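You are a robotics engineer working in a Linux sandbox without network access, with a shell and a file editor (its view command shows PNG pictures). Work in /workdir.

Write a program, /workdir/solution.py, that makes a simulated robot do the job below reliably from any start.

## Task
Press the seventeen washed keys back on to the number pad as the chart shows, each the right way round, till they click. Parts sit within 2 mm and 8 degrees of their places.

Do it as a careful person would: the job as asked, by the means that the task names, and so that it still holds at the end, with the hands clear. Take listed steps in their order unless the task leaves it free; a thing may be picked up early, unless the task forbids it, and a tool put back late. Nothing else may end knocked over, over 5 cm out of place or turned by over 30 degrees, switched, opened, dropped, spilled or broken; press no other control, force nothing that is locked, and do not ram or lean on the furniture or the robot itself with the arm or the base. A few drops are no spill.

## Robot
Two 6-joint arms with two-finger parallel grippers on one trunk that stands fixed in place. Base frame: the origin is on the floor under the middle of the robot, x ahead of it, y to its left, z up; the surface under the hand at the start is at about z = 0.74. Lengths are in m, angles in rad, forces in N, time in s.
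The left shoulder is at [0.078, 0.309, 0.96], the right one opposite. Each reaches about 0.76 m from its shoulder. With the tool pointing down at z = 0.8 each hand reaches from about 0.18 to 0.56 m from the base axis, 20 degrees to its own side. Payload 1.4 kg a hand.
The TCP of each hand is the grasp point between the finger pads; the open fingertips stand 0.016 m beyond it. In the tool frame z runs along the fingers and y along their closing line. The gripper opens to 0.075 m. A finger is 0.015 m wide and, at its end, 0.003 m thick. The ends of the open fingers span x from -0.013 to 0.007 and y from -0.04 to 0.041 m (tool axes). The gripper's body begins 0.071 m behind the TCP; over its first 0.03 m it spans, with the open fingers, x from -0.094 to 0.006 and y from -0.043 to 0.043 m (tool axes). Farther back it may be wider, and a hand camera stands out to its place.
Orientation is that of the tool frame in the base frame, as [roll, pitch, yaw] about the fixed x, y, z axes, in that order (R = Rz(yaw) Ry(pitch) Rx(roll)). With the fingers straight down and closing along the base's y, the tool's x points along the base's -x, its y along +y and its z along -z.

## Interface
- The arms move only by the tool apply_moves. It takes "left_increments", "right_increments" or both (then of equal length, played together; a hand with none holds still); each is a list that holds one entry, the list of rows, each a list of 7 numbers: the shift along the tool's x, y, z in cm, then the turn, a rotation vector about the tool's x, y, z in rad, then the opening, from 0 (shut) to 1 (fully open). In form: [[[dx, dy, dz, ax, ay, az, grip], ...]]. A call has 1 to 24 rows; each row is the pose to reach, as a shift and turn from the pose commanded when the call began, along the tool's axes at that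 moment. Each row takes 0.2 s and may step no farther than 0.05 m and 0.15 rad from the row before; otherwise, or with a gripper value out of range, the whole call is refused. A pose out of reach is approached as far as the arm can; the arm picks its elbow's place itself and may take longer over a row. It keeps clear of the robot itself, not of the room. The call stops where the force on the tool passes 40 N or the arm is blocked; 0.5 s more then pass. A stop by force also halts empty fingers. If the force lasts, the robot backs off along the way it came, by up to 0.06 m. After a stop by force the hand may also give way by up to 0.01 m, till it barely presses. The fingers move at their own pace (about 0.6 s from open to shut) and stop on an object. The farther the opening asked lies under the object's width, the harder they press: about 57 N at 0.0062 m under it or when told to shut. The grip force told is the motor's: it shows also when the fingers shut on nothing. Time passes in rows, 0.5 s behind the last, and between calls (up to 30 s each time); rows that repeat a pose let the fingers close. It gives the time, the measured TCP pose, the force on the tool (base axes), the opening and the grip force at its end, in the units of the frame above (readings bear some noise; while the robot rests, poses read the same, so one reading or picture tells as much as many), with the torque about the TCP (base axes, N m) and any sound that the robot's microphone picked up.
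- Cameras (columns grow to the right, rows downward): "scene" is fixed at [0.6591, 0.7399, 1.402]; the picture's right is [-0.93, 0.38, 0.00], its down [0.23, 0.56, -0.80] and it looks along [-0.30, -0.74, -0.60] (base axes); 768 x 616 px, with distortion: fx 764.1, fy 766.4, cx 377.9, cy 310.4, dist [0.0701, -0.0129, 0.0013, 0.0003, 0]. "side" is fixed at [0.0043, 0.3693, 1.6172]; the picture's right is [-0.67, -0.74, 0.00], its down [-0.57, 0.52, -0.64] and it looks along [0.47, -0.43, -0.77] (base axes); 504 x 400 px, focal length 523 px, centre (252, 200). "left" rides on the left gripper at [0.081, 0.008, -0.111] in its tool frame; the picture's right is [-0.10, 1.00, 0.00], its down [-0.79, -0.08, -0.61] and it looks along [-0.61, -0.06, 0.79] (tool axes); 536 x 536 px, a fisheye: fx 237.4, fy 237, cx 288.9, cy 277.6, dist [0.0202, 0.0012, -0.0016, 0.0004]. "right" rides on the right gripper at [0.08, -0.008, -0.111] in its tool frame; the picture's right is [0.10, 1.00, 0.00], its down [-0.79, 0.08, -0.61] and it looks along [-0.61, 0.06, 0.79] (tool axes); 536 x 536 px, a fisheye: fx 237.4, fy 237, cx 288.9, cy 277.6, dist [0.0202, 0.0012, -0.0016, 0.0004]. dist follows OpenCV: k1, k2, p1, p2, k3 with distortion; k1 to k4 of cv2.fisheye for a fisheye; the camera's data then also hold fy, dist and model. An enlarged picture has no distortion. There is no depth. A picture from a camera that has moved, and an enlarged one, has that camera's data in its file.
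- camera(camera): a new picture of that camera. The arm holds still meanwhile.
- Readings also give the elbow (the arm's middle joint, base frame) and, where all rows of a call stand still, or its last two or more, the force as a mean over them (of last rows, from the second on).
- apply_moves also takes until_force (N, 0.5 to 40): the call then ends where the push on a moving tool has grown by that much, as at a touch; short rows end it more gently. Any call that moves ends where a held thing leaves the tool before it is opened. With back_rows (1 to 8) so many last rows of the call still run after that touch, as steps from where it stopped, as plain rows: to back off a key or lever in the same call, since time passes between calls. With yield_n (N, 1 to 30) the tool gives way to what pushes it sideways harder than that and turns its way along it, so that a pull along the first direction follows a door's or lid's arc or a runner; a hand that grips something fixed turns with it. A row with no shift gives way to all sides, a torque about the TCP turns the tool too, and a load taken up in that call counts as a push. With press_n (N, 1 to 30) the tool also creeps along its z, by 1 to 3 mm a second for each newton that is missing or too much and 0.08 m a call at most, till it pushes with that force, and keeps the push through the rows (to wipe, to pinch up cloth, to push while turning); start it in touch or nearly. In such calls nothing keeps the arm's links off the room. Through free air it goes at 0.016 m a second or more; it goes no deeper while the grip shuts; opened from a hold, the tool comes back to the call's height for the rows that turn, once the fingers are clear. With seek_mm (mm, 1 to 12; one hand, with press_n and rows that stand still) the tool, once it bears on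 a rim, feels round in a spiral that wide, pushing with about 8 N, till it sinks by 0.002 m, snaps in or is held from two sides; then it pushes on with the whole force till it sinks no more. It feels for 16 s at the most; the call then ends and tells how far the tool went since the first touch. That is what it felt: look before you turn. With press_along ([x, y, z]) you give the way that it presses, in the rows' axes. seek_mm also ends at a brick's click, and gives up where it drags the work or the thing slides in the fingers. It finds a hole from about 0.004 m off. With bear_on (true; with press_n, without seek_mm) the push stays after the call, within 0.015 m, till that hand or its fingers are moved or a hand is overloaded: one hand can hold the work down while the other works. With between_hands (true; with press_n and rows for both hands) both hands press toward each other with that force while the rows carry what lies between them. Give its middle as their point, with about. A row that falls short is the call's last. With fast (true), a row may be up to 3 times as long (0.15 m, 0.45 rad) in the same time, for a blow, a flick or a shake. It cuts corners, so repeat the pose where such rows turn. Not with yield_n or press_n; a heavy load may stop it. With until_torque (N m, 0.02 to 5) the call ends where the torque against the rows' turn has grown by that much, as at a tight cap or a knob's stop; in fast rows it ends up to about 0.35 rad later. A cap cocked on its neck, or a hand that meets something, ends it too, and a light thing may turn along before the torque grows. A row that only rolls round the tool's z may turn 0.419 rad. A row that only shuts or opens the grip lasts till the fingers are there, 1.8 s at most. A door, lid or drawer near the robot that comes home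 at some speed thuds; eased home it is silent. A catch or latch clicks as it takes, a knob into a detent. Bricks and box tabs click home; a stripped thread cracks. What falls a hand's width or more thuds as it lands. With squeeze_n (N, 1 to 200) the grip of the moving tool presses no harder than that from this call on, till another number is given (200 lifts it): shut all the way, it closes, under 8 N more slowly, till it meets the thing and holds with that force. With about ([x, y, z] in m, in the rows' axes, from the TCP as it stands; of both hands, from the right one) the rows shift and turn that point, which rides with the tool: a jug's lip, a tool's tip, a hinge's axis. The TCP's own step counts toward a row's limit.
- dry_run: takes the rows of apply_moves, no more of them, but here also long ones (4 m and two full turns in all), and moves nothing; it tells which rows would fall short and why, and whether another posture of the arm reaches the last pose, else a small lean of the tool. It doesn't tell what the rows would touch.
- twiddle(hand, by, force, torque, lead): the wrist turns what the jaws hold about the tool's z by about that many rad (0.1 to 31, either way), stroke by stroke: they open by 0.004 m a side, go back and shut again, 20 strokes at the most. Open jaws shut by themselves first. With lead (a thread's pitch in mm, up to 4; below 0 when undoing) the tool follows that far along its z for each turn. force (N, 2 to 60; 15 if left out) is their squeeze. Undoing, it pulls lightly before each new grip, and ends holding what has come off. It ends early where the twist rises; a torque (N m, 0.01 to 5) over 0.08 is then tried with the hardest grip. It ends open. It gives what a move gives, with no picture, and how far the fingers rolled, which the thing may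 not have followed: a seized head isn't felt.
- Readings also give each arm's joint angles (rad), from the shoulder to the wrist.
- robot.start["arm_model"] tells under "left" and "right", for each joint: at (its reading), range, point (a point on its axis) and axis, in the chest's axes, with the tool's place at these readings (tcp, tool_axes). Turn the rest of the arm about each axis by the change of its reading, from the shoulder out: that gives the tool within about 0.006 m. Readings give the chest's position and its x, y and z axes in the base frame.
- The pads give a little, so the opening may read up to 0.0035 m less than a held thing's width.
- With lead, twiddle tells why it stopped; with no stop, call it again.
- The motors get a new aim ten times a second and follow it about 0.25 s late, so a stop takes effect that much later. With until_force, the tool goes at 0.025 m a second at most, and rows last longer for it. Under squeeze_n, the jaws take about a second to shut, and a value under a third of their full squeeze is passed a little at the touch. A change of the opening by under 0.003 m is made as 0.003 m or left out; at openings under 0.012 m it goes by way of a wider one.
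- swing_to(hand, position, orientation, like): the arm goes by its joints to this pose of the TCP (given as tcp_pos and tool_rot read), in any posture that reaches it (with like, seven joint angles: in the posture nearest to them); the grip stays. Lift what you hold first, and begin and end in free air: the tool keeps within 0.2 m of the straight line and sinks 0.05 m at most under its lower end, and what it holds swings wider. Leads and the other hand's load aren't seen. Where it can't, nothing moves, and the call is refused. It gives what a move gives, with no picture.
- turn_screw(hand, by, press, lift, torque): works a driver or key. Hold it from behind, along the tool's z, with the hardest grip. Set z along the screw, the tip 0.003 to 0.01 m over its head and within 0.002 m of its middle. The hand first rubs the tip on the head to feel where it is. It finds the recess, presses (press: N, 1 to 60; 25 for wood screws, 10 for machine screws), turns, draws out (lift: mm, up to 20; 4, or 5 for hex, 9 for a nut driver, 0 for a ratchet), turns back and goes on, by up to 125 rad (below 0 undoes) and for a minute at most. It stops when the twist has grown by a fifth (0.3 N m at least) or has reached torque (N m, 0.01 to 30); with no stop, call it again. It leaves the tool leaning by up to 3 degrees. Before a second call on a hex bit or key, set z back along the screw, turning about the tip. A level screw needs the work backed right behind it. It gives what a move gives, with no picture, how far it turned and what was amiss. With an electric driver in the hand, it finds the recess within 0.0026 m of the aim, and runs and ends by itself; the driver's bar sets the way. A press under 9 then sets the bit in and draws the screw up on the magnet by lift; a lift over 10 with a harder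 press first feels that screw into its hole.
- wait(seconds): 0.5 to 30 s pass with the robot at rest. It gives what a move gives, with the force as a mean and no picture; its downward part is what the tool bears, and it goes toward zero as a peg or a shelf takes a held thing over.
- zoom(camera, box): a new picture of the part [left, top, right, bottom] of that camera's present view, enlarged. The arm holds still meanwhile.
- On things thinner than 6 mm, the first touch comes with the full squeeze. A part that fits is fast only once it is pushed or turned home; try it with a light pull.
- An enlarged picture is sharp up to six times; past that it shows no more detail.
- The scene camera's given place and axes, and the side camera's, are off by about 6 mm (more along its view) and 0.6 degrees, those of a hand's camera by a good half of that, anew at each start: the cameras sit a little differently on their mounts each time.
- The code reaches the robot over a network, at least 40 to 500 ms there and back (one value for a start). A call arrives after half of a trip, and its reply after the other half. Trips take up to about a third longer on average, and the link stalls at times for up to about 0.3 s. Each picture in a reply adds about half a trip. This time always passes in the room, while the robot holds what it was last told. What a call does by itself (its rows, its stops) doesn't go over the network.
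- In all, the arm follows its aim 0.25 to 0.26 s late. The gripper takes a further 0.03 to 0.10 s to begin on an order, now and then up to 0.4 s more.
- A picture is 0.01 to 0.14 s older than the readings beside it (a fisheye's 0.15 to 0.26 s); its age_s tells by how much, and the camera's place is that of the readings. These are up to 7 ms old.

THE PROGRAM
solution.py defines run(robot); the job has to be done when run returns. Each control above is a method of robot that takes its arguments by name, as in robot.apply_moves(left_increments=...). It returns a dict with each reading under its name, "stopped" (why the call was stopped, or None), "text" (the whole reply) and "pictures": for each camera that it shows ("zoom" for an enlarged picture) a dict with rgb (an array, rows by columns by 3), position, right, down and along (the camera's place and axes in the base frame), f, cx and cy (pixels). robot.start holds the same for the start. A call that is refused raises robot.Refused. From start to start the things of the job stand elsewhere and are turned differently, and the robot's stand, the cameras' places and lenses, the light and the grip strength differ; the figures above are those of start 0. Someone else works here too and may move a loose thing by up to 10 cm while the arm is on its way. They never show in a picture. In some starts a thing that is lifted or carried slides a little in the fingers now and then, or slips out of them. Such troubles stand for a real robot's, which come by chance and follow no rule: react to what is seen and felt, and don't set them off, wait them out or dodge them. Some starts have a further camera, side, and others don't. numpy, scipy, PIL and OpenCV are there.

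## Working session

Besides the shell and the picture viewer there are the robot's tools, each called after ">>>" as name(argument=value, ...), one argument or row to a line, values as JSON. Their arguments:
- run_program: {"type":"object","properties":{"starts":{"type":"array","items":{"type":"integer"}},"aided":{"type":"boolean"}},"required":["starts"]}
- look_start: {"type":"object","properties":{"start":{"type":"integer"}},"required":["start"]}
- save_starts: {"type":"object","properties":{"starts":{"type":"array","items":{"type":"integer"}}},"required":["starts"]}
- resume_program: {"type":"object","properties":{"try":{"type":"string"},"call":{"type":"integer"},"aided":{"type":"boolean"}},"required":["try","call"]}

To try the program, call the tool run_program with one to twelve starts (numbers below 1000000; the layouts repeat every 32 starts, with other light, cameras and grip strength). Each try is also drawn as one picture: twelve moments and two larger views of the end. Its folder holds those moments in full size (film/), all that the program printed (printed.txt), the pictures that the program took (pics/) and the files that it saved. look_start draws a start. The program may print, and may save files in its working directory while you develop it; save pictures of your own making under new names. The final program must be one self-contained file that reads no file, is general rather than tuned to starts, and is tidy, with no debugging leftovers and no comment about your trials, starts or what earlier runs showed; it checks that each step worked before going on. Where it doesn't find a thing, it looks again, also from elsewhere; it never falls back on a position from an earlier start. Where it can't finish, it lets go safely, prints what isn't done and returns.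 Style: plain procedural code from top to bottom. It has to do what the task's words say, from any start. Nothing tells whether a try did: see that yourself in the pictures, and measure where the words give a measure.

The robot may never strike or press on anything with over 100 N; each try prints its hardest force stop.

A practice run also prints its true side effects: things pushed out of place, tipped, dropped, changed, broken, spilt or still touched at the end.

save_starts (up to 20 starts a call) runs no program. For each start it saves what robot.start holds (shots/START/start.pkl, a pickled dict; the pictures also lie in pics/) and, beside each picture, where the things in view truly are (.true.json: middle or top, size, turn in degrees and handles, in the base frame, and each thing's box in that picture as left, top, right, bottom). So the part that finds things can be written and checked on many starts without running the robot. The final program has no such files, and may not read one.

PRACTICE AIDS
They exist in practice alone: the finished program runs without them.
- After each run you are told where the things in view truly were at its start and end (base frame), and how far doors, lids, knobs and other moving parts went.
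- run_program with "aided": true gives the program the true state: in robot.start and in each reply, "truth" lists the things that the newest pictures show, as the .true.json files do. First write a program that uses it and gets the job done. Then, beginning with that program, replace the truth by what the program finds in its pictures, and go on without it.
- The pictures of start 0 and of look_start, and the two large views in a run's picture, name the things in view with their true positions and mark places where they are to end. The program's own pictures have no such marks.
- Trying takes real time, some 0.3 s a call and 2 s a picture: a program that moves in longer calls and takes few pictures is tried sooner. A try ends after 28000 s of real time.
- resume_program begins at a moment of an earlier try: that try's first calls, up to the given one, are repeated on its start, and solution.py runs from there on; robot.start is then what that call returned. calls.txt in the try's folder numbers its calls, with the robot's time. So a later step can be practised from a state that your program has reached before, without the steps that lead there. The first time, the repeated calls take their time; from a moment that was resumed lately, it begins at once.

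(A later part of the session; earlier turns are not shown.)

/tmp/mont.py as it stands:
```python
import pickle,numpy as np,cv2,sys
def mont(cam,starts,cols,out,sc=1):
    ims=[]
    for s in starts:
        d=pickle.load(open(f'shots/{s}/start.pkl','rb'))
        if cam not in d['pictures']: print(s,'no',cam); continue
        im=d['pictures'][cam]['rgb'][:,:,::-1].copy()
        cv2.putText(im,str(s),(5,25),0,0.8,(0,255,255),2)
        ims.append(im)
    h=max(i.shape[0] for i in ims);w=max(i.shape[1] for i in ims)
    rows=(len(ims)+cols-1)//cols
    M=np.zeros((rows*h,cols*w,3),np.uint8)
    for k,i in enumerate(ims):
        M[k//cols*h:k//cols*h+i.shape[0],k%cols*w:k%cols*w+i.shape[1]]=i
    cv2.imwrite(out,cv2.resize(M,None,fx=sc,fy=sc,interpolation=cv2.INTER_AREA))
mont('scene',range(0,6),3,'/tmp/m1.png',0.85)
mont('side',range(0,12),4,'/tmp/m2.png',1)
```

```bash
cd /workdir && ls . src dev runs* 2>/dev/null | head -100 && cat src/10_head.py src/20_geometry.py
```

```text
.:
dev
pics
runs
shots
solution.py
src
start0

dev:
V.pkl
base.py
base2.py
calib1.py
cam.py
e1.py
e2.py
e3.py
e4.py
e5.py
e6.py
glyph.py
glyph2.py
glyphs.pkl
kin.py
mont.py
rec.py
shape.py
show.py

runs:
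003_start2
004_start0
005_start0
006_start0
007_start0
008_start0
009_start0
010_start0
011_start0

src:
10_head.py
15_legends.py
20_geometry.py
30_arm.py
40_vision.py
"""Put the seventeen keys back on the number pad.

The arms' readings are only roughly right, so each arm is calibrated against the pad with its own hand camera,
and every key is taken and set on its stem by sight. Poses are 4 x 4 matrices in a world frame that is fixed by
the first sight of the pad. The frames of the pad and of a key have x to the right and y up, as they are read.
A twist is a shift and a rotation vector, both along the world's axes.
"""
import functools
import itertools

import cv2
import numpy as np

MM = 0.001
DEG = np.pi / 180
UP = np.array([0.0, 0.0, 1.0])
BENCH_Z = 0.74

# The chart: row and column of each key's middle, its width and height in key places, and its colour.
CHART = {
    "Num": (0, 0, 1, 1, "blue"), "/": (0, 1, 1, 1, "grey"), "x": (0, 2, 1, 1, "grey"), "-": (0, 3, 1, 1, "grey"),
    "7": (1, 0, 1, 1, "white"), "8": (1, 1, 1, 1, "white"), "9": (1, 2, 1, 1, "white"),
    "4": (2, 0, 1, 1, "white"), "5": (2, 1, 1, 1, "white"), "6": (2, 2, 1, 1, "white"), "+": (1.5, 3, 1, 2, "grey"),
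    "1": (3, 0, 1, 1, "white"), "2": (3, 1, 1, 1, "white"), "3": (3, 2, 1, 1, "white"),
    "0": (4, 0.5, 2, 1, "white"), "Del": (4, 2, 1, 1, "white"), "Enter": (3.5, 3, 1, 2, "orange"),
}
# Quarter turns after which a key looks the same.
SAME_AFTER = {"/": 2, "-": 2, "+": 2, "x": 1}
PITCH = 19.05 * MM
STEM_Z = 30.0 * MM
SEAT_Z = 26.0 * MM
# Sections of a square key: half width, height and corner radius, in mm.
KEY_SECTIONS = [(9.05, 0.0, 0.85), (8.9, 5.5, 0.85), (6.88, 13.0, 0.65), (6.25, 13.6, 0.65)]
KEY_HEIGHT = 13.6 * MM
# Sections of a finger in the tool frame: z, least and greatest x, thickness, in mm.
FINGER_SECTIONS = [(16, -4, 6, 2), (-9, -25, 6.5, 6), (-60, -70, 7, 29)]
FULL_GAP = 0.075

# ---------------------------------------------------------------- geometry

def rotation(vector):
    return cv2.Rodrigues(np.asarray(vector, float))[0]


def frame(axes=None, origin=(0, 0, 0)):
    pose = np.eye(4)
    pose[:3, :3] = np.eye(3) if axes is None else axes
    pose[:3, 3] = origin
    return pose


def inverse(pose):
    return frame(pose[:3, :3].T, -pose[:3, :3].T @ pose[:3, 3])


def placed(pose, points):
    return np.asarray(points, float) @ pose[:3, :3].T + pose[:3, 3]


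def nudged(pose, twist):
    return frame(rotation(twist[3:]) @ pose[:3, :3], pose[:3, 3] + twist[:3])


def shifted(pose, shift):
    return frame(pose[:3, :3], pose[:3, 3] + shift)


def twist_between(start, end):
    turn = cv2.Rodrigues(end[:3, :3] @ start[:3, :3].T)[0].ravel()
    return np.concatenate([end[:3, 3] - start[:3, 3], turn])


def twist_carrier(lever):
    """Matrix that turns a twist about one point into the twist about a point `lever` away from it."""
    carrier = np.eye(6)
    carrier[:3, 3:] = np.cross(lever, np.eye(3))
    return carrier


def orthonormal(columns):
    left, _, right = np.linalg.svd(np.array(columns, float).T)
    return left @ right


def yaw_of(pose):
    return np.arctan2(pose[1, 0], pose[0, 0])


def tilt_of(pose):
    return np.arccos(np.clip(pose[2, 2], -1, 1))


def tool_axes(heading, lean):
    """Fingers that close level and point down, leaning toward `heading`; the camera looks that way too."""
    return rotation(UP * heading) @ rotation([0, -lean, 0]) @ np.diag([-1.0, 1.0, -1.0])


@functools.cache
def key_corners(size):
    """Points whose convex hull is a key of this width and height (in key places)."""
    extra = (np.array(size) - 1) * PITCH / 2
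    points = []
    for half, height, radius in np.array(KEY_SECTIONS) * MM:
        for quarter, signs in enumerate([(1, 1), (-1, 1), (-1, -1), (1, -1)]):
            for angle in (quarter + np.linspace(0, 1, 4)) * np.pi / 2:
                x, y = (half + extra - radius) * signs + radius * np.array([np.cos(angle), np.sin(angle)])
                points.append([x, y, height])
    return np.array(points)


def size_of(name):
    return CHART[name][2:4]


def seat_of(job, name, height=SEAT_Z):
    row, column = CHART[name][:2]
    return job["pad"] @ frame(origin=[(column - 1.5) * PITCH, (2 - row) * PITCH, height])


def finger_pieces(gap):
    """Convex pieces of the two fingers in the tool frame."""
    pieces = []
    for side in (-1, 1):
        rings = [[(x * MM, side * (gap / 2 + y * MM), z * MM) for x in (low, high) for y in (0, thickness)]
                 for z, low, high, thickness in FINGER_SECTIONS]
        pieces += [np.array(first + second) for first, second in zip(rings, rings[1:])]
    return pieces
```

```bash
cd /workdir && cat src/30_arm.py
```

```text
# ---------------------------------------------------------------- the arms and their errors

JOINTS = [0, 1, 3, 4, 5, 6]
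# Parts of an arm's error vector: place of its base, joint offsets, play, sag under its own weight, place of its
# camera, and a drift of the joints that holds only near the present posture.
BASE, OFFSET, PLAY, SAG, MOUNT, DRIFT = (slice(6 * part, 6 * part + 6) for part in range(6))
USUAL_ERROR = np.concatenate([np.zeros(12), [3, 1, 1, 1.5, 2, 1], [0, -35, 60, -100, 0, 0], np.zeros(12)]) * MM
ERROR_SPREAD = np.array([15, 15, 8, 12, 20, 40, 0, 20, 20, 50, 50, 60, 1, 0.7, 0.7, 1, 1, 1,
                         0, 20, 30, 50, 30, 0, 3, 3, 3, 6, 6, 6, 1.2, 1.2, 2, 3, 2.5, 2]) * MM
# How far the command has to lead each joint to move it down (first row) and up, as first guessed.
USUAL_LEAD = np.array([[-12, -29, -22, -25, -21, -15], [11, 27, 15, 23, 21, 15]]) * MM
STIFFNESS = np.array([80.0, 80.0, 80.0, 10.0, 10.0, 10.0])
LEAST_ELBOW = 0.42


def read_tool(reading, hand):
    roll, pitch, yaw = reading[hand + "_tool_rot"]
    return frame(rotation([0, 0, yaw]) @ rotation([0, pitch, 0]) @ rotation([roll, 0, 0]), reading[hand + "_tcp_pos"])


def chain(arm, angles):
    """Tool pose as the robot reckons it at these joint angles, and its Jacobian."""
    link = arm["chest"]
    points, axes = [], []
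    for point, axis, angle in zip(arm["points"], arm["axes"], angles - arm["at"]):
        points.append(link[:3, :3] @ point + link[:3, 3])
        axes.append(link[:3, :3] @ axis)
        turn = rotation(axis * angle)
        link = link @ frame(turn, point - turn @ point)
    tool = link @ arm["tool"]
    return tool, np.hstack([np.cross(axes, tool[:3, 3] - points), axes]).T


def take_reading(arm, reading):
    hand = arm["hand"]
    angles = np.array(reading[hand + "_joint angles"])[JOINTS]
    tool, jacobian = chain(arm, angles)
    weights = np.array([4, 4, 4, 1, 1, 1])
    miss = twist_between(tool, read_tool(reading, hand)) * weights
    system = np.vstack([jacobian * weights[:, None], np.eye(6)])
    arm["motors"] = angles + np.linalg.lstsq(system, np.concatenate([miss, np.zeros(6)]), rcond=None)[0]
    arm["gap"] = reading[hand + "_finger_gap"]


def new_arm(robot, hand):
    start = robot.start
    model, picture = start["arm_model"][hand], start["pictures"][hand]
    axes = np.array(model["axis"])[JOINTS]
    limits = np.array(model["range"])[JOINTS].T
    limits[0, 2] = LEAST_ELBOW
    camera = frame(orthonormal([picture["right"], picture["down"], picture["along"]]), picture["position"])
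    arm = {
        "robot": robot, "hand": hand, "lens": picture, "mount": inverse(read_tool(start, hand)) @ camera,
        "chest": frame(orthonormal(start["chest axes"]), start["chest position"]),
        "tool": frame(orthonormal(model["tool_axes"]), model["tcp"]),
        "points": np.array(model["point"])[JOINTS], "axes": axes / np.linalg.norm(axes, axis=1)[:, None],
        "at": np.array(model["at"])[JOINTS], "limits": limits,
        "error": USUAL_ERROR.copy(), "doubt": np.diag(ERROR_SPREAD ** 2), "lead": USUAL_LEAD.copy(),
    }
    take_reading(arm, start)
    arm.update(aim=arm["motors"], grip=arm["gap"])
    return arm


def play_taken(arm):
    return np.tanh((arm["aim"] - arm["motors"]) / 0.005)


def joints_now(arm):
    return arm["motors"] - arm["error"][PLAY] * play_taken(arm)


def true_tool(arm, angles=None):
    """Best estimate of where the tool is, or would be at these joint angles, and its Jacobian."""
    angles = joints_now(arm) if angles is None else angles
    error = arm["error"]
    sag = error[SAG] * chain(arm, angles)[1][2]
    tool, jacobian = chain(arm, angles + error[OFFSET] + error[DRIFT] + sag)
    foot = frame(origin=placed(arm["chest"], arm["points"][0]))
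    return nudged(foot, error[BASE]) @ inverse(foot) @ tool, jacobian


def tool_now(arm):
    return true_tool(arm)[0]


def mount_of(arm):
    return nudged(arm["mount"], arm["error"][MOUNT])


def camera_now(arm):
    """Pose of the hand's camera, and how its twist depends on the arm's error vector."""
    tool, jacobian = true_tool(arm)
    camera = tool @ mount_of(arm)
    by_joints = twist_carrier(camera[:3, 3] - tool[:3, 3]) @ jacobian
    by_base = twist_carrier(camera[:3, 3] - placed(arm["chest"], arm["points"][0]))
    by_mount = np.kron(np.eye(2), tool[:3, :3])
    return camera, np.hstack([by_base, by_joints, -by_joints * play_taken(arm), by_joints * jacobian[2],
                              by_mount, by_joints])


def learn_error(arm, measure):
    """Iterated Kalman update. `measure()` gives the misses, in standard deviations, and their slopes."""
    before, doubt = arm["error"], arm["doubt"]
    for step in range(5):
        miss, slope = measure()
        noise = np.diag(1 + miss ** 2 / 2 * (step > 1))
        gain = np.linalg.solve(slope @ doubt @ slope.T + noise, slope @ doubt).T
        arm["error"] = before + gain @ (miss + slope @ (arm["error"] - before))
    doubt = doubt - gain @ slope @ doubt
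    arm["doubt"] = (doubt + doubt.T) / 2


def joints_for(arm, goal, guess=None, margin=0.06):
    """Joint angles that truly bring the tool to `goal`, or None if it is out of reach."""
    if guess is None:
        x, y = (goal[:3, 3] - placed(arm["chest"], arm["points"][0]))[:2]
        guess = np.array([np.arctan2(y, x) * arm["axes"][0][2], 0.8, 1.5, 0.4, np.pi / 2, 0.0])
    angles = guess
    for _ in range(25):
        tool, jacobian = true_tool(arm, angles)
        miss = twist_between(tool, goal)
        if np.abs(miss).max() < 2e-5:
            return angles
        step = np.linalg.solve(jacobian.T @ jacobian + 1e-5 * np.eye(6), jacobian.T @ miss)
        step *= min(1, 0.6 / np.abs(step).max())
        moved = np.clip(angles + step, arm["limits"][0] + margin, arm["limits"][1] - margin)
        if np.abs(moved - angles).max() < 0.02 * np.abs(step).max():
            break
        angles = moved
    return None


# ---------------------------------------------------------------- moving

def send(arm, aims, gap=None, **options):
    """Command these joint aims, one a row, with the fingers at `gap`. Returns the last reply."""
    arm["grip"] = arm["grip"] if gap is None else gap
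    path, last = [], arm["aim"]
    for aim in aims:
        step = twist_between(chain(arm, last)[0], chain(arm, aim)[0])
        parts = int(max(np.linalg.norm(step[:3]) / 0.045, np.linalg.norm(step[3:]) / 0.14)) + 1
        path += list(np.linspace(last, aim, parts + 1)[1:])
        last = aim
    before = arm["motors"]
    for first in range(0, len(path), 24):
        part = path[first:first + 24]
        origin = inverse(chain(arm, arm["aim"])[0])
        steps = [twist_between(np.eye(4), origin @ chain(arm, aim)[0]) for aim in part]
        opening = float(np.clip(arm["grip"] / FULL_GAP, 0, 1))
        rows = [(step * [100, 100, 100, 1, 1, 1]).tolist() + [opening] for step in steps]
        reply = arm["robot"].apply_moves(**{arm["hand"] + "_increments": [rows]}, **options)
        take_reading(arm, reply)
        arm["aim"] = arm["motors"] if reply["stopped"] else part[-1]
        if reply["stopped"]:
            break
    kept = np.ones(len(USUAL_ERROR))
    kept[DRIFT] = 0.9 * np.exp(-np.abs(arm["motors"] - before).max() / 0.3)
    arm["error"] = arm["error"] * kept
    arm["doubt"] = arm["doubt"] * np.outer(kept, kept) + np.diag((1 - kept ** 2) * ERROR_SPREAD ** 2)
    return reply


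def follow(arm, path, gap=None, **options):
    """Move the joints along `path`, with each command leading its joint by what friction takes, then relax."""
    start = joints_now(arm)
    turned_at, way, aims = start, np.zeros(6), []
    for angles in path:
        moving = (np.abs(angles - turned_at) > 0.002) | ((angles - turned_at) * way > 0)
        way = np.where(moving, np.sign(angles - turned_at), way)
        turned_at = np.where(moving, angles, turned_at)
        aims.append(angles + lead_for(arm, way))
    reply = send(arm, aims + [aims[-1]] * 2 + [path[-1] + lead_for(arm, 0)], gap, **options)
    if not reply["stopped"]:
        short = np.clip(path[-1] - joints_now(arm), -0.008, 0.008) * (np.abs(path[-1] - start) > 0.008)
        arm["lead"] += 0.3 * short * np.array([way < 0, way > 0])
        arm["lead"] = np.clip(arm["lead"], USUAL_LEAD - 0.025, USUAL_LEAD + 0.025)
    return reply


def lead_for(arm, way):
    low, high = arm["lead"]
    return (high + low) / 2 + way * (high - low) / 2


def straight_path(arm, start, goal, stride):
    """Joint path on a straight line from the joint angles `start` to the tool pose `goal`, slowing at its end."""
    tool = true_tool(arm, start)[0]
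    twist = twist_between(tool, goal)
    rows = int(1.5 * max(np.linalg.norm(twist[:3]) / stride, np.linalg.norm(twist[3:]) / 0.12)) + 2
    path = [start]
    for share in np.sin(np.linspace(0, np.pi / 2, rows + 1)[1:]):
        angles = joints_for(arm, nudged(tool, twist * share), path[-1], margin=0.04)
        if angles is not None:
            path.append(angles)
    return None if angles is None else path[1:]


def go(arm, *goals, stride=0.035, gap=None, **options):
    """Move the tool through these poses. Tells whether it could."""
    path = [joints_now(arm)]
    for goal in goals:
        leg = straight_path(arm, path[-1], goal, stride)
        if leg is None:
            return False
        path += leg
    return not follow(arm, path[1:], gap, **options)["stopped"]


def set_gap(arm, gap, **options):
    return send(arm, [arm["aim"]] * 2, gap, **options)
```

```bash
cd /workdir && cat src/40_vision.py
```

```text
# ---------------------------------------------------------------- pictures

def look(arm, centre, radius):
    """An enlarged picture of the ball of this radius round `centre`, or None if the camera does not face it."""
    camera, lens = camera_now(arm)[0], arm["lens"]
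    local = placed(inverse(camera), centre)
    distance = np.linalg.norm(local)
    angle = np.arccos(local[2] / distance)
    if angle > 56 * DEG:
        return None
    middle = local[:2] / np.linalg.norm(local[:2]) * angle * lens["f"] + [lens["cx"], lens["cy"]]
    width = lens["rgb"].shape[1]
    half = int(np.clip(np.arctan(radius / distance) * lens["f"], width / 12, width / 2))
    u, v = np.clip(middle, half, width - half).astype(int).tolist()
    picture = arm["robot"].zoom(camera=arm["hand"], box=[u - half, v - half, u + half, v + half])["pictures"]["zoom"]
    return hand_view(arm, picture)


def hand_view(arm, picture):
    rgb = cv2.GaussianBlur(np.asarray(picture["rgb"], np.float32), (0, 0), 0.7)
    view = {"rgb": rgb, "f": picture["f"], "middle": np.array([picture["cx"], picture["cy"]]), "camera": mount_of(arm)}
    view["fingers"] = outline_mask(view, finger_pieces(arm["gap"]))
    view["camera"] = camera_now(arm)[0]
    return view


def pixels_of(view, points):
    local = placed(inverse(view["camera"]), points)
    return local[..., :2] / np.maximum(local[..., 2:], 0.01) * view["f"] + view["middle"]


def pixel_slopes(view, points, pivot):
    """How the pixels of these points move with a twist of theirs about `pivot`: an array of n x 2 x 6."""
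    axes = view["camera"][:3, :3].T
    local = placed(inverse(view["camera"]), points)
    depth = local[:, 2, None, None]
    by_shift = (axes[:2] - local[:, :2, None] / depth * axes[2]) * view["f"] / depth
    return np.concatenate([by_shift, np.cross((points - pivot)[:, None], by_shift)], axis=2)


def pixels_per_metre(view, point):
    return view["f"] / max(placed(inverse(view["camera"]), point)[2], 0.01)


def point_under(view, pixels, height):
    """Where the rays through these pixels meet the level plane at `height`."""
    flat = (np.asarray(pixels, float) - view["middle"]) / view["f"]
    rays = flat @ view["camera"][:3, :2].T + view["camera"][:3, 2]
    origin = view["camera"][:3, 3]
    return origin + rays * (height - origin[2]) / np.minimum(rays[..., 2:], -1e-3)


def sample(image, pixels):
    pixels = np.asarray(pixels, np.float32)
    grid = pixels.reshape(len(pixels), -1, 2)
    values = cv2.remap(image, grid, None, cv2.INTER_LINEAR, borderMode=cv2.BORDER_REPLICATE)
    return values.reshape(pixels.shape[:-1] + image.shape[2:])


def outline_mask(view, bodies):
    mask = np.zeros(view["rgb"].shape[:2], np.uint8)
    for points in bodies:
        pixels = np.clip(pixels_of(view, points), -20000, 20000)
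        cv2.fillConvexPoly(mask, cv2.convexHull(np.round(pixels).astype(np.int32)), 1)
    return mask


def clear_space(hidden):
    """For each pixel, how far it is from the hidden ones and from the picture's border."""
    free = 1 - hidden
    free[[0, -1]] = free[:, [0, -1]] = 0
    return cv2.distanceTransform(free, cv2.DIST_L2, 3)


def not_bench(view):
    """Mask of the pixels whose hue is not the green of the bench."""
    red, green, blue = np.log(cv2.GaussianBlur(view["rgb"], (0, 0), 0.7) + 8).transpose(2, 0, 1)
    greenness, blueness = green - 0.65 * red - 0.35 * blue, blue - red
    bench = greenness > 0.7 * np.percentile(greenness, 90)
    if not bench.any():
        return np.ones(bench.shape, np.uint8)
    other = (greenness < 0.6 * np.median(greenness[bench])) | (np.abs(blueness - np.median(blueness[bench])) > 0.45)
    return cv2.morphologyEx(other.astype(np.uint8), cv2.MORPH_OPEN, np.ones((2, 2)))


# ---------------------------------------------------------------- seeing keys

LEGEND_STEP = 0.25 * MM


@functools.cache
def top_grid(count):
    """A square grid of points on the top of a key, in the order of a picture of its legend."""
    steps = (np.arange(count) - (count - 1) / 2) * LEGEND_STEP
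    x, y = np.meshgrid(steps, -steps)
    return np.stack([x, y, np.full_like(x, KEY_HEIGHT)], axis=-1)


@functools.cache
def legend_picture(name):
    """The legend on `top_grid(48)`: positive where it is lighter than its key, negative where darker."""
    loops = LEGENDS[name].split("|") + [FIGURE_BAR] * name.isdigit()
    loops = [np.array([pair.split(",") for pair in loop.split()], int) * [4, -4] + 240 for loop in loops]
    ink = cv2.fillPoly(np.zeros((481, 481), np.float32), [loop.astype(np.int32) for loop in loops], 1)
    ink = cv2.GaussianBlur(cv2.resize(ink, (48, 48), interpolation=cv2.INTER_AREA), (0, 0), 0.8)
    return ink if CHART[name][4] in ("blue", "grey") else -ink


def match_legend(view, name, pose, reach=1.5 * MM):
    """How well the key at `pose` shows this legend (1 at best), and the pose shifted to where it does."""
    margin = round(reach / LEGEND_STEP)
    top = sample(view["rgb"], pixels_of(view, placed(pose, top_grid(48 + 2 * margin))))[..., 0]
    scores = cv2.matchTemplate(np.ascontiguousarray(top), legend_picture(name), cv2.TM_CCOEFF_NORMED)
    row, column = np.array(np.unravel_index(scores[1:-1, 1:-1].argmax(), (2 * margin - 1,) * 2)) + 1
    x = column - margin + peak_offset(*scores[row, column - 1:column + 2])
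    y = margin - row - peak_offset(*scores[row - 1:row + 2, column])
    return scores[row, column], pose @ frame(origin=[x * LEGEND_STEP, y * LEGEND_STEP, 0])


def peak_offset(before, peak, after):
    return np.clip((after - before) / np.maximum(2 * (2 * peak - before - after), 1e-9), -1, 1)


def legend_misses(view, name, pose, space):
    """Differences in brightness between the legend and the picture, and their slopes with the key's twist."""
    grid = top_grid(48).reshape(-1, 3)
    points = placed(pose, grid)
    pixels = pixels_of(view, points)
    seen = sample(space, pixels) > 4
    if seen.sum() < 500:
        return np.zeros(0), np.zeros((0, 6))
    around = sample(view["rgb"], pixels[seen, None] + [[0, 0], [1, 0], [0, 1], [-1, 0], [0, -1]])[..., 0]
    gradient = (around[:, 1:3] - around[:, 3:]) / 2
    terms = np.column_stack([legend_picture(name).ravel()[seen], grid[seen] / KEY_HEIGHT])
    weights = np.linalg.lstsq(terms, around[:, 0], rcond=None)[0]
    slopes = np.einsum("ni,nij->nj", gradient, pixel_slopes(view, points[seen], pose[:3, 3]))
    noise = 0.4 * abs(weights[0]) + 5
    return (terms @ weights - around[:, 0]) / noise, slopes / noise


def outline_misses(view, size, pose, space, reach):
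    """Distances in pixels from the key's outline to the nearest clear edges, and their slopes with its twist."""
    corners = placed(pose, key_corners(size))
    pixels = pixels_of(view, corners)
    ring = cv2.convexHull(pixels.astype(np.float32), returnPoints=False).ravel()
    sides = pixels[np.roll(ring, -1)] - pixels[ring]
    lengths = np.linalg.norm(sides, axis=1)
    along = (np.arange(120) + 0.5) / 120 * lengths.sum()
    side = np.searchsorted(np.cumsum(lengths), along)
    rest = ((np.cumsum(lengths)[side] - along) / lengths[side])[:, None]
    points = corners[ring][side] * rest + corners[np.roll(ring, -1)][side] * (1 - rest)
    tangents = sides[side] / lengths[side, None]
    normals = tangents[:, ::-1] * [1, -1]
    pixels = pixels_of(view, points)
    steps = np.arange(-round(2 * reach) - 2, round(2 * reach) + 3) / 2
    lines = pixels[:, None] + steps[:, None] * normals[:, None]
    colours = sum(sample(view["rgb"], lines + aside * tangents[:, None]) for aside in (-1.5, 0, 1.5)) / 3
    strength = np.linalg.norm(colours[:, 2:] - colours[:, :-2], axis=2)
    best = (strength[:, 1:-1] * np.exp(-0.5 * (steps[2:-2] / reach) ** 2)).argmax(axis=1) + 1
    before, peak, after = (strength[np.arange(len(best)), best + step] for step in (-1, 0, 1))
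    misses = steps[best + 1] + peak_offset(before, peak, after) / 2
    clear = (peak > 2.5) & (peak >= before) & (peak >= after) & (sample(space, pixels) > reach + 2)
    slopes = np.einsum("ni,nij->nj", normals, pixel_slopes(view, points, pose[:3, 3]))
    return misses[clear], slopes[clear]


def fit_key(view, size, pose, spread, name=None, reach=1.0 * MM):
    """Fit a key's pose to its outline and, if named, its legend. `spread` is how far its twist may be off.

    Returns the pose and the share of the outline that lies on edges.
    """
    space = clear_space(view["fingers"])
    guess, stiffness = pose, np.diag(1 / np.square(spread))
    for wide in np.geomspace(max(reach * pixels_per_metre(view, pose[:3, 3]), 2), 1.0, 8).clip(1.5):
        misses, slopes = outline_misses(view, size, pose, space, wide)
        weights = 1 / (1 + (3 * misses / wide) ** 2) / 0.8 ** 2
        normal = stiffness + slopes.T * weights @ slopes
        pull = stiffness @ twist_between(pose, guess) + slopes.T @ (weights * misses)
        if name:
            shades, shade_slopes = legend_misses(view, name, pose, space)
            normal, pull = normal + shade_slopes.T @ shade_slopes, pull + shade_slopes.T @ shades
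        pose = nudged(pose, np.linalg.solve(normal, pull))
    return pose, np.sum(np.abs(misses) < 0.8) / 120


STANDING = np.array([10 * MM, 10 * MM, 3 * MM, 0.7 * DEG, 0.7 * DEG, 15 * DEG])
HELD = np.array([3 * MM, 3 * MM, 3 * MM, 8 * DEG, 8 * DEG, 8 * DEG])


def track_key(view, name, pose, spread, reach=4 * MM):
    """The pose of this key if it is seen near `pose`, else None."""
    pose = match_legend(view, name, pose, reach)[1]
    pose, share = fit_key(view, size_of(name), pose, spread, name)
    score = match_legend(view, name, pose)[0]
    view["quality"] = round(float(score), 2), round(float(share), 2)
    return pose if score > 0.7 and share > 0.25 else None


# ---------------------------------------------------------------- seeing the pad and the fingers

def red_spots(view):
    """Middles and areas of the spots that have the colour of the stems."""
    red, green, blue = view["rgb"].transpose(2, 0, 1)
    mask = (red - np.maximum(green, blue) > 0.27 * (red + 15)) & (green - blue < 0.17 * red + 3)
    _, _, stats, middles = cv2.connectedComponentsWithStats(mask.astype(np.uint8))
    return middles[1:], stats[1:, cv2.CC_STAT_AREA]


def find_stems(view, stems, reach):
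    """Pair the expected stems with red spots up to `reach` away. Returns the paired stems and their pixels."""
    nothing = np.zeros((0, 3)), np.zeros((0, 2))
    if not len(stems):
        return nothing
    spots, areas = red_spots(view)
    feet = point_under(view, spots, stems[0, 2])
    depth = placed(inverse(view["camera"]), feet)[:, 2]
    areas = areas * depth ** 3 / view["f"] ** 2 / np.linalg.norm(feet - view["camera"][:3, 3], axis=1) / MM ** 2
    sized = (areas > 5) & (areas < 32)
    spots, feet, areas = spots[sized], feet[sized], areas[sized]
    offsets = (feet[None] - stems[:, None])[..., :2]
    shifts = offsets[np.linalg.norm(offsets, axis=2) < reach]
    if not len(shifts):
        return nothing
    apart = np.linalg.norm(offsets[None] - shifts[:, None, None], axis=3)
    apart = apart[np.minimum(apart.min(axis=2), 7 * MM).sum(axis=1).argmin()]
    nearest, paired = apart.argmin(axis=1), apart.min(axis=1) < 7 * MM
    paired &= areas[nearest] > 0.75 * np.median(areas[nearest[paired]])
    return stems[paired], spots[nearest[paired]]


def sight_pad(job, arm, view, reach=6 * MM, hidden=()):
    """Correct the arm's errors by the bare stems and the seated keys in `view`. Returns how many were seen."""
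    space = clear_space(view["fingers"] | outline_mask(view, hidden))
    scale = pixels_per_metre(view, job["pad"][:3, 3])
    stems = np.array([seat_of(job, name, STEM_Z)[:3, 3] for name in CHART])
    bare = np.array([name not in job["seated"] for name in CHART])
    points, pixels = find_stems(view, stems[bare], reach)
    if len(points):
        whole = sample(space, pixels) > 4.5 * MM * scale
        points, pixels = points[whole], pixels[whole]
    if len(points) < 3:
        return 0

    def measure():
        view["camera"], by_error = camera_now(arm)
        slopes = -pixel_slopes(view, points, view["camera"][:3, 3]).reshape(-1, 6) @ by_error
        return (pixels - pixels_of(view, points)).ravel() / 0.4, slopes / 0.4

    learn_error(arm, measure)
    view["quality"] = round(float(np.median(np.abs(measure()[0]))), 2)
    return int(np.sum(np.abs(measure()[0]).reshape(-1, 2).max(axis=1) < 3))


FINGERTIP = np.array([5.6, 0.9, 15.6]) * MM


def look_at_fingers(arm):
    lens = arm["lens"]
    u, v = round(lens["cx"]), round(lens["cy"] - 0.12 * lens["f"])
    half = round(0.33 * lens["f"])
    picture = arm["robot"].zoom(camera=arm["hand"], box=[u - half, v - half, u + half, v + half])["pictures"]["zoom"]
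    return hand_view(arm, picture)


def sight_fingertips(arm, views):
    """Correct the camera's place on the hand by the tips of the open fingers, which are dark in all `views`."""
    view = dict(views[0], camera=mount_of(arm))
    green = np.max([each["rgb"][..., 1] for each in views], axis=0)
    tips = np.array([(FINGERTIP + [0, arm["gap"] / 2, 0]) * [1, side, 1] for side in (-1, 1)])
    steps = np.arange(-90, 91) * 0.1 * MM * pixels_per_metre(view, tips[0])
    expected = pixels_of(view, tips)
    across = (expected[1] - expected[0]) / np.linalg.norm(expected[1] - expected[0])
    back = across[::-1] * [-1, 1]
    pixels = []
    for middle in expected:
        patch = sample(green, middle + steps[:, None, None] * back + steps[:, None] * across)
        dark = patch < (np.percentile(patch[-20:], 10) + np.median(patch[:100])) / 2
        labels = cv2.connectedComponents(dark.astype(np.uint8))[1]
        rows, columns = np.nonzero(labels == 1 + np.bincount(labels[-1], minlength=2)[1:].argmax())
        if not len(rows) or rows.min() == 0:
            return False
        pixels.append(middle + steps[rows.min()] * back + steps[columns[rows < rows.min() + 8]].mean() * across)
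    pixels = np.array(pixels)
    if np.linalg.norm(np.diff(pixels - expected, axis=0)) > 0.08 * np.linalg.norm(np.diff(expected, axis=0)):
        return False

    def measure():
        view["camera"] = mount_of(arm)
        slopes = np.zeros((4, len(USUAL_ERROR)))
        slopes[:, MOUNT] = -pixel_slopes(view, tips, view["camera"][:3, 3]).reshape(4, 6)
        return (pixels - pixels_of(view, tips)).ravel() / 0.7, slopes / 0.7

    learn_error(arm, measure)
    return True
```

```bash
cd /workdir && cat dev/e6.py dev/rec.py dev/show.py dev/mont.py; wc src/15_legends.py; head -c 1500 src/15_legends.py
```

```text
def setup(robot,hand='right',pad=(0.497,-0.029)):
    job=dict(pad=frame(rotation(UP*-np.pi/2),[*pad,BENCH_Z]),seated=[])
    arm=new_arm(robot,hand); fv=[]; c=job['pad'][:3,3]+UP*STEM_Z
    for p,hd,ln in [((0.42,-0.12,0.88),30,15),((0.45,-0.20,0.86),80,20),((0.46,-0.06,0.84),-80,-20),((0.40,-0.10,0.82),-10,35),((0.50,-0.04,0.82),0,25)]:
        ok=go(arm,frame(tool_axes(hd*DEG,ln*DEG),p)); v=look(arm,c,0.075); n=sight_pad(job,arm,v,0.05); keep('cal',v); fv.append(look_at_fingers(arm))
        dbg(ok,n,v.get('quality'),arm['error'][OFFSET]/MM,arm['error'][MOUNT]/MM)
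    dbg(sight_fingertips(arm,fv),arm['error'][OFFSET]/MM,arm['error'][MOUNT]/MM,arm['error'][BASE]/MM)
    return job,arm
def grip_pose(lean,depth,quarter=0,back=0.0):
    axes=tool_axes((1+quarter)*np.pi/2,lean); corner=np.array([6,0,16])*MM
    return frame(axes,rotation(UP*quarter*np.pi/2)@[0,-back,KEY_HEIGHT-depth]-axes@corner)
def side_shot(robot,P,cam='scene',half=32):
    p=robot.start['pictures'][cam]; Q=(P-p['position'])@np.array([p['right'],p['down'],p['along']]).T; u,v=Q[:2]/Q[2]*p['f']+[p['cx'],p['cy']]
    robot.zoom(camera=cam,box=[int(u-2*half),int(v-1.6*half),int(u+2*half),int(v+1.6*half)]); return NPIC[0]
def approach(arm,name,pose,grip):
    go(arm,shifted(tool_now(arm),UP*max(0.001,0.82-tool_now(arm)[2,3])),shifted(pose@grip,UP*0.05),gap=0.03)
    for h in (0.025,0.012,0.004,0,0):
        go(arm,shifted(pose@grip,UP*h),stride=0.004 if h<0.02 else 0.01)
        v=look(arm,pose[:3,3]+UP*.007,0.025); new=track_key(v,name,pose,STANDING,8*MM); keep('key',v,pose=new,name=name,gap=arm['gap'])
        dbg(name,NPIC[0],v['quality'],'moved',tw(twist_between(pose,new)),'z %.1f'%(new[2,3]/MM),'miss',tw(twist_between(shifted(new@grip,UP*h),tool_now(arm))))
        pose=frame(rotation(UP*yaw_of(new)),new[:3,3])
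    return pose
def run(robot):
    job,arm=setup(robot); T=dict(zip('Num / x - 7 8 9 + 4 5 6 1 2 3 Enter 0'.split(),robot.start['truth']))
    for name,depth,sq in (('2',4,15),('1',7,15),('Num',11,15),('3',4,40)):
        t=T[name]; pose=frame(rotation(UP*t['yaw']*DEG),[*t['centre'][:2],BENCH_Z]); grip=grip_pose(25*DEG,depth*MM,back=2*MM)
        pose=approach(arm,name,pose,grip); held=inverse(tool_now(arm))@pose
        set_gap(arm,0,squeeze_n=sq); dbg('gap',arm['gap'],robot.last['right_gripper_force'])
        for h in (0,0.02):
            if h: go(arm,shifted(tool_now(arm),UP*h),stride=0.01)
            g=tool_now(arm)@held; v=look(arm,g[:3,3]+UP*.007,0.025); new=track_key(v,name,g,HELD); keep('held',v,pose=new,name=name,gap=arm['gap'])
            if new is not None: dbg(' held',NPIC[0],v['quality'],tw(twist_between(np.eye(4),inverse(g)@new)),'corner in key',placed(inverse(new)@tool_now(arm),[.006,0,.016])/MM,arm['gap'])
            else: dbg(' lost',v['quality'],arm['gap'])
        side_shot(robot,g[:3,3])
        go(arm,shifted(tool_now(arm),UP*-0.02),stride=0.005); set_gap(arm,0.03)
    dbg(arm['lead']/MM)


import pickle as _pickle
np.set_printoptions(precision=1, suppress=True, linewidth=200)
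DUMP = []
def dbg(*a): print(*a)
def tw(t): return np.r_[t[:3] / MM, t[3:] / DEG]
def keep(tag, view=None, **k):
    if view is not None:
        view = dict(view, rgb=None, fingers=None, n=NPIC[0])
    DUMP.append(dict(tag=tag, view=view, **k))
NPIC = [0]
class Rec:
    def __init__(s, r): s.r = r; s.start = r.start; s.Refused = r.Refused
    def __getattr__(s, n):
        def f(**k):
            out = getattr(s.r, n)(**k)
            if n in ('zoom', 'camera'): NPIC[0] += 1; s.truth = out.get('truth')
            else:
                s.last = out
                for key, v in out.items():
                    if key not in s.start and 'mean force' not in key and 'allow a turn' not in key and key != 'truth': print('   >>', key, v)
                if out['stopped']: print('   >> STOP', out['stopped'])
            return out
        return f
_run = run
def run(robot):
    try: _run(Rec(robot))
    finally: _pickle.dump(DUMP, open('log.pkl', 'wb'))
import sys,glob,pickle,json; sys.path.insert(0,'/workdir/dev')
from mont import mont
exec(''.join(open(f).read() for f in sorted(glob.glob('/workdir/src/*.py'))))
np.set_printoptions(precision=1, suppress=True, linewidth=200)
def dbg(*a): print(*a)
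def keep(*a,**k): pass
def tw(t): return np.r_[t[:3] / MM, t[3:] / DEG]
def rundir(r): return glob.glob('/workdir/runs/%03d_*'%int(r))[0]
def picfile(r,n): return sorted((f for f in glob.glob(rundir(r)+'/pics/*.png') if '/000_' not in f[-16:]),key=lambda f:int(f.split('/')[-1].split('_')[0]))[n-1]
def log(r): return pickle.load(open(rundir(r)+'/log.pkl','rb'))
def getview(r,e):
    v=dict(e['view']); v['rgb']=cv2.GaussianBlur(cv2.imread(picfile(r,v['n']))[:,:,::-1].astype(np.float32),(0,0),0.7)
    v['fingers']=outline_mask(dict(v,camera=v['mount']),finger_pieces(v['gap'])) if 'mount' in v else np.zeros(v['rgb'].shape[:2],np.uint8); return v
def draw(r,n,L):
    im=cv2.imread(picfile(r,n)); im=(255*(im/max(im.max(),1))**0.75).astype(np.uint8)
    for e in L:
        if e['view'] is not None and e['view']['n']==n and e.get('pose') is not None:
            h=cv2.convexHull((pixels_of(e['view'],placed(e['pose'],key_corners(e.get('size') or size_of(e['name']))))*16).astype(np.int32)); cv2.polylines(im,[h],True,(255,0,255),1,cv2.LINE_AA,4)
    cv2.putText(im,str(n),(5,28),0,1,(0,255,255),2); return im
if __name__=='__main__':
    r=sys.argv[1]
    try: L=log(r)
    except Exception: L=[]
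    mont([draw(r,int(n),L) for n in sys.argv[4:]],int(sys.argv[2]),'/tmp/m.png',int(sys.argv[3]))
import sys,cv2,numpy as np,os
def mont(files,cols,out,size=None):
    ims=[]
    for f in files:
        im=cv2.imread(f) if isinstance(f,str) else f
        if size: 
            s=size/max(im.shape[:2]); im=cv2.resize(im,None,fx=s,fy=s,interpolation=cv2.INTER_AREA if s<1 else cv2.INTER_CUBIC)
        if isinstance(f,str): cv2.putText(im,os.path.basename(f)[:-4],(3,14),0,0.5,(0,255,255),1)
        ims.append(im)
    h=max(i.shape[0] for i in ims);w=max(i.shape[1] for i in ims)
    rows=(len(ims)+cols-1)//cols
    M=np.zeros((rows*h,cols*w,3),np.uint8)
    for k,i in enumerate(ims): M[k//cols*h:k//cols*h+i.shape[0],k%cols*w:k%cols*w+i.shape[1]]=i
    cv2.imwrite(out,M)
if __name__=='__main__':
    mont(sys.argv[3:],int(sys.argv[1]),'/tmp/m.png',int(sys.argv[2]))
  48  660 4270 src/15_legends.py
# Outlines of the printed legends in tenths of a mm from the middle of the key's top; "|" begins a new loop.
FIGURE_BAR = "-30,-53 30,-53 30,-42 -30,-42"
LEGENDS = {
    "0": "-3,53 -14,50 -21,42 -25,29 -26,10 -24,-3 -19,-14 -12,-21 0,-23 12,-20 20,-12 24,2 25,21 23,35 17,46 "
         "9,52 | -3,43 2,42 7,40 9,35 11,26 9,-2 6,-9 1,-12 -5,-11 -9,-8 -12,5 -11,32 -8,40",
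    "1": "-5,53 -24,40 -24,30 -8,40 -6,40 -5,-11 -7,-12 -24,-13 -25,-22 26,-23 27,-22 27,-13 11,-13 9,-11 9,53",
    "2": "-16,50 -24,43 -27,35 -26,32 -13,31 -9,40 -5,42 0,42 5,41 7,38 9,29 3,20 -15,5 -23,-5 -28,-13 -28,-23 "
         "24,-23 24,-11 -10,-11 -5,-3 14,12 20,20 24,29 24,37 21,44 14,50 6,53 -7,53",
    "3": "-3,54 -13,52 -20,48 -24,42 -27,34 -13,33 -9,40 -3,42 2,42 7,39 9,34 8,27 2,22 -8,21 -9,11 3,9 8,7 11,2 "
         "10,-7 5,-11 -2,-12 -9,-9 -14,-1 -27,-2 -28,-4 -24,-13 -18,-19 -9,-23 2,-23 10,-22 17,-19 21,-15 24,-10 "
         "26,0 24,7 18,12 9,16 16,19 20,23 23,28 24,34 22,43 16,49 8,53",
    "4": "17,54 2,52 -30,2 -30,-5 -28,-8 4,-8 6,-10 5,-21 8,-24 19,-23 19,-9 28,-8 30,-6 30,2 27,3 22,3 19,5 "
         "19,52 | 5,37 5,4 3,3 -17,4 -17,6 3,37",
    "5": "-23,53 -26,12 -12,12 -5,16 2,16 6,14 10,11 12,1 9,-7 2,-12 -8,-11 -14,-3 -27,-4 -26,-10 -22,-16 -13,-21 "
         "2,-23 12,-21 20,-15 24,-7 26,0 24,14 18,23 11,27 0,28 -11,24 -10,41 -9,43 21,43 22,53",
    "6": "-1,53 -13,50 -21,42 -26,26 -26,9 -24,-5 -18,-16 -8,-22 3,-23 12,-21 20,-15 24,-7 26,3 22,16 19,20 13,24 "
         "5,25 -1,25
```

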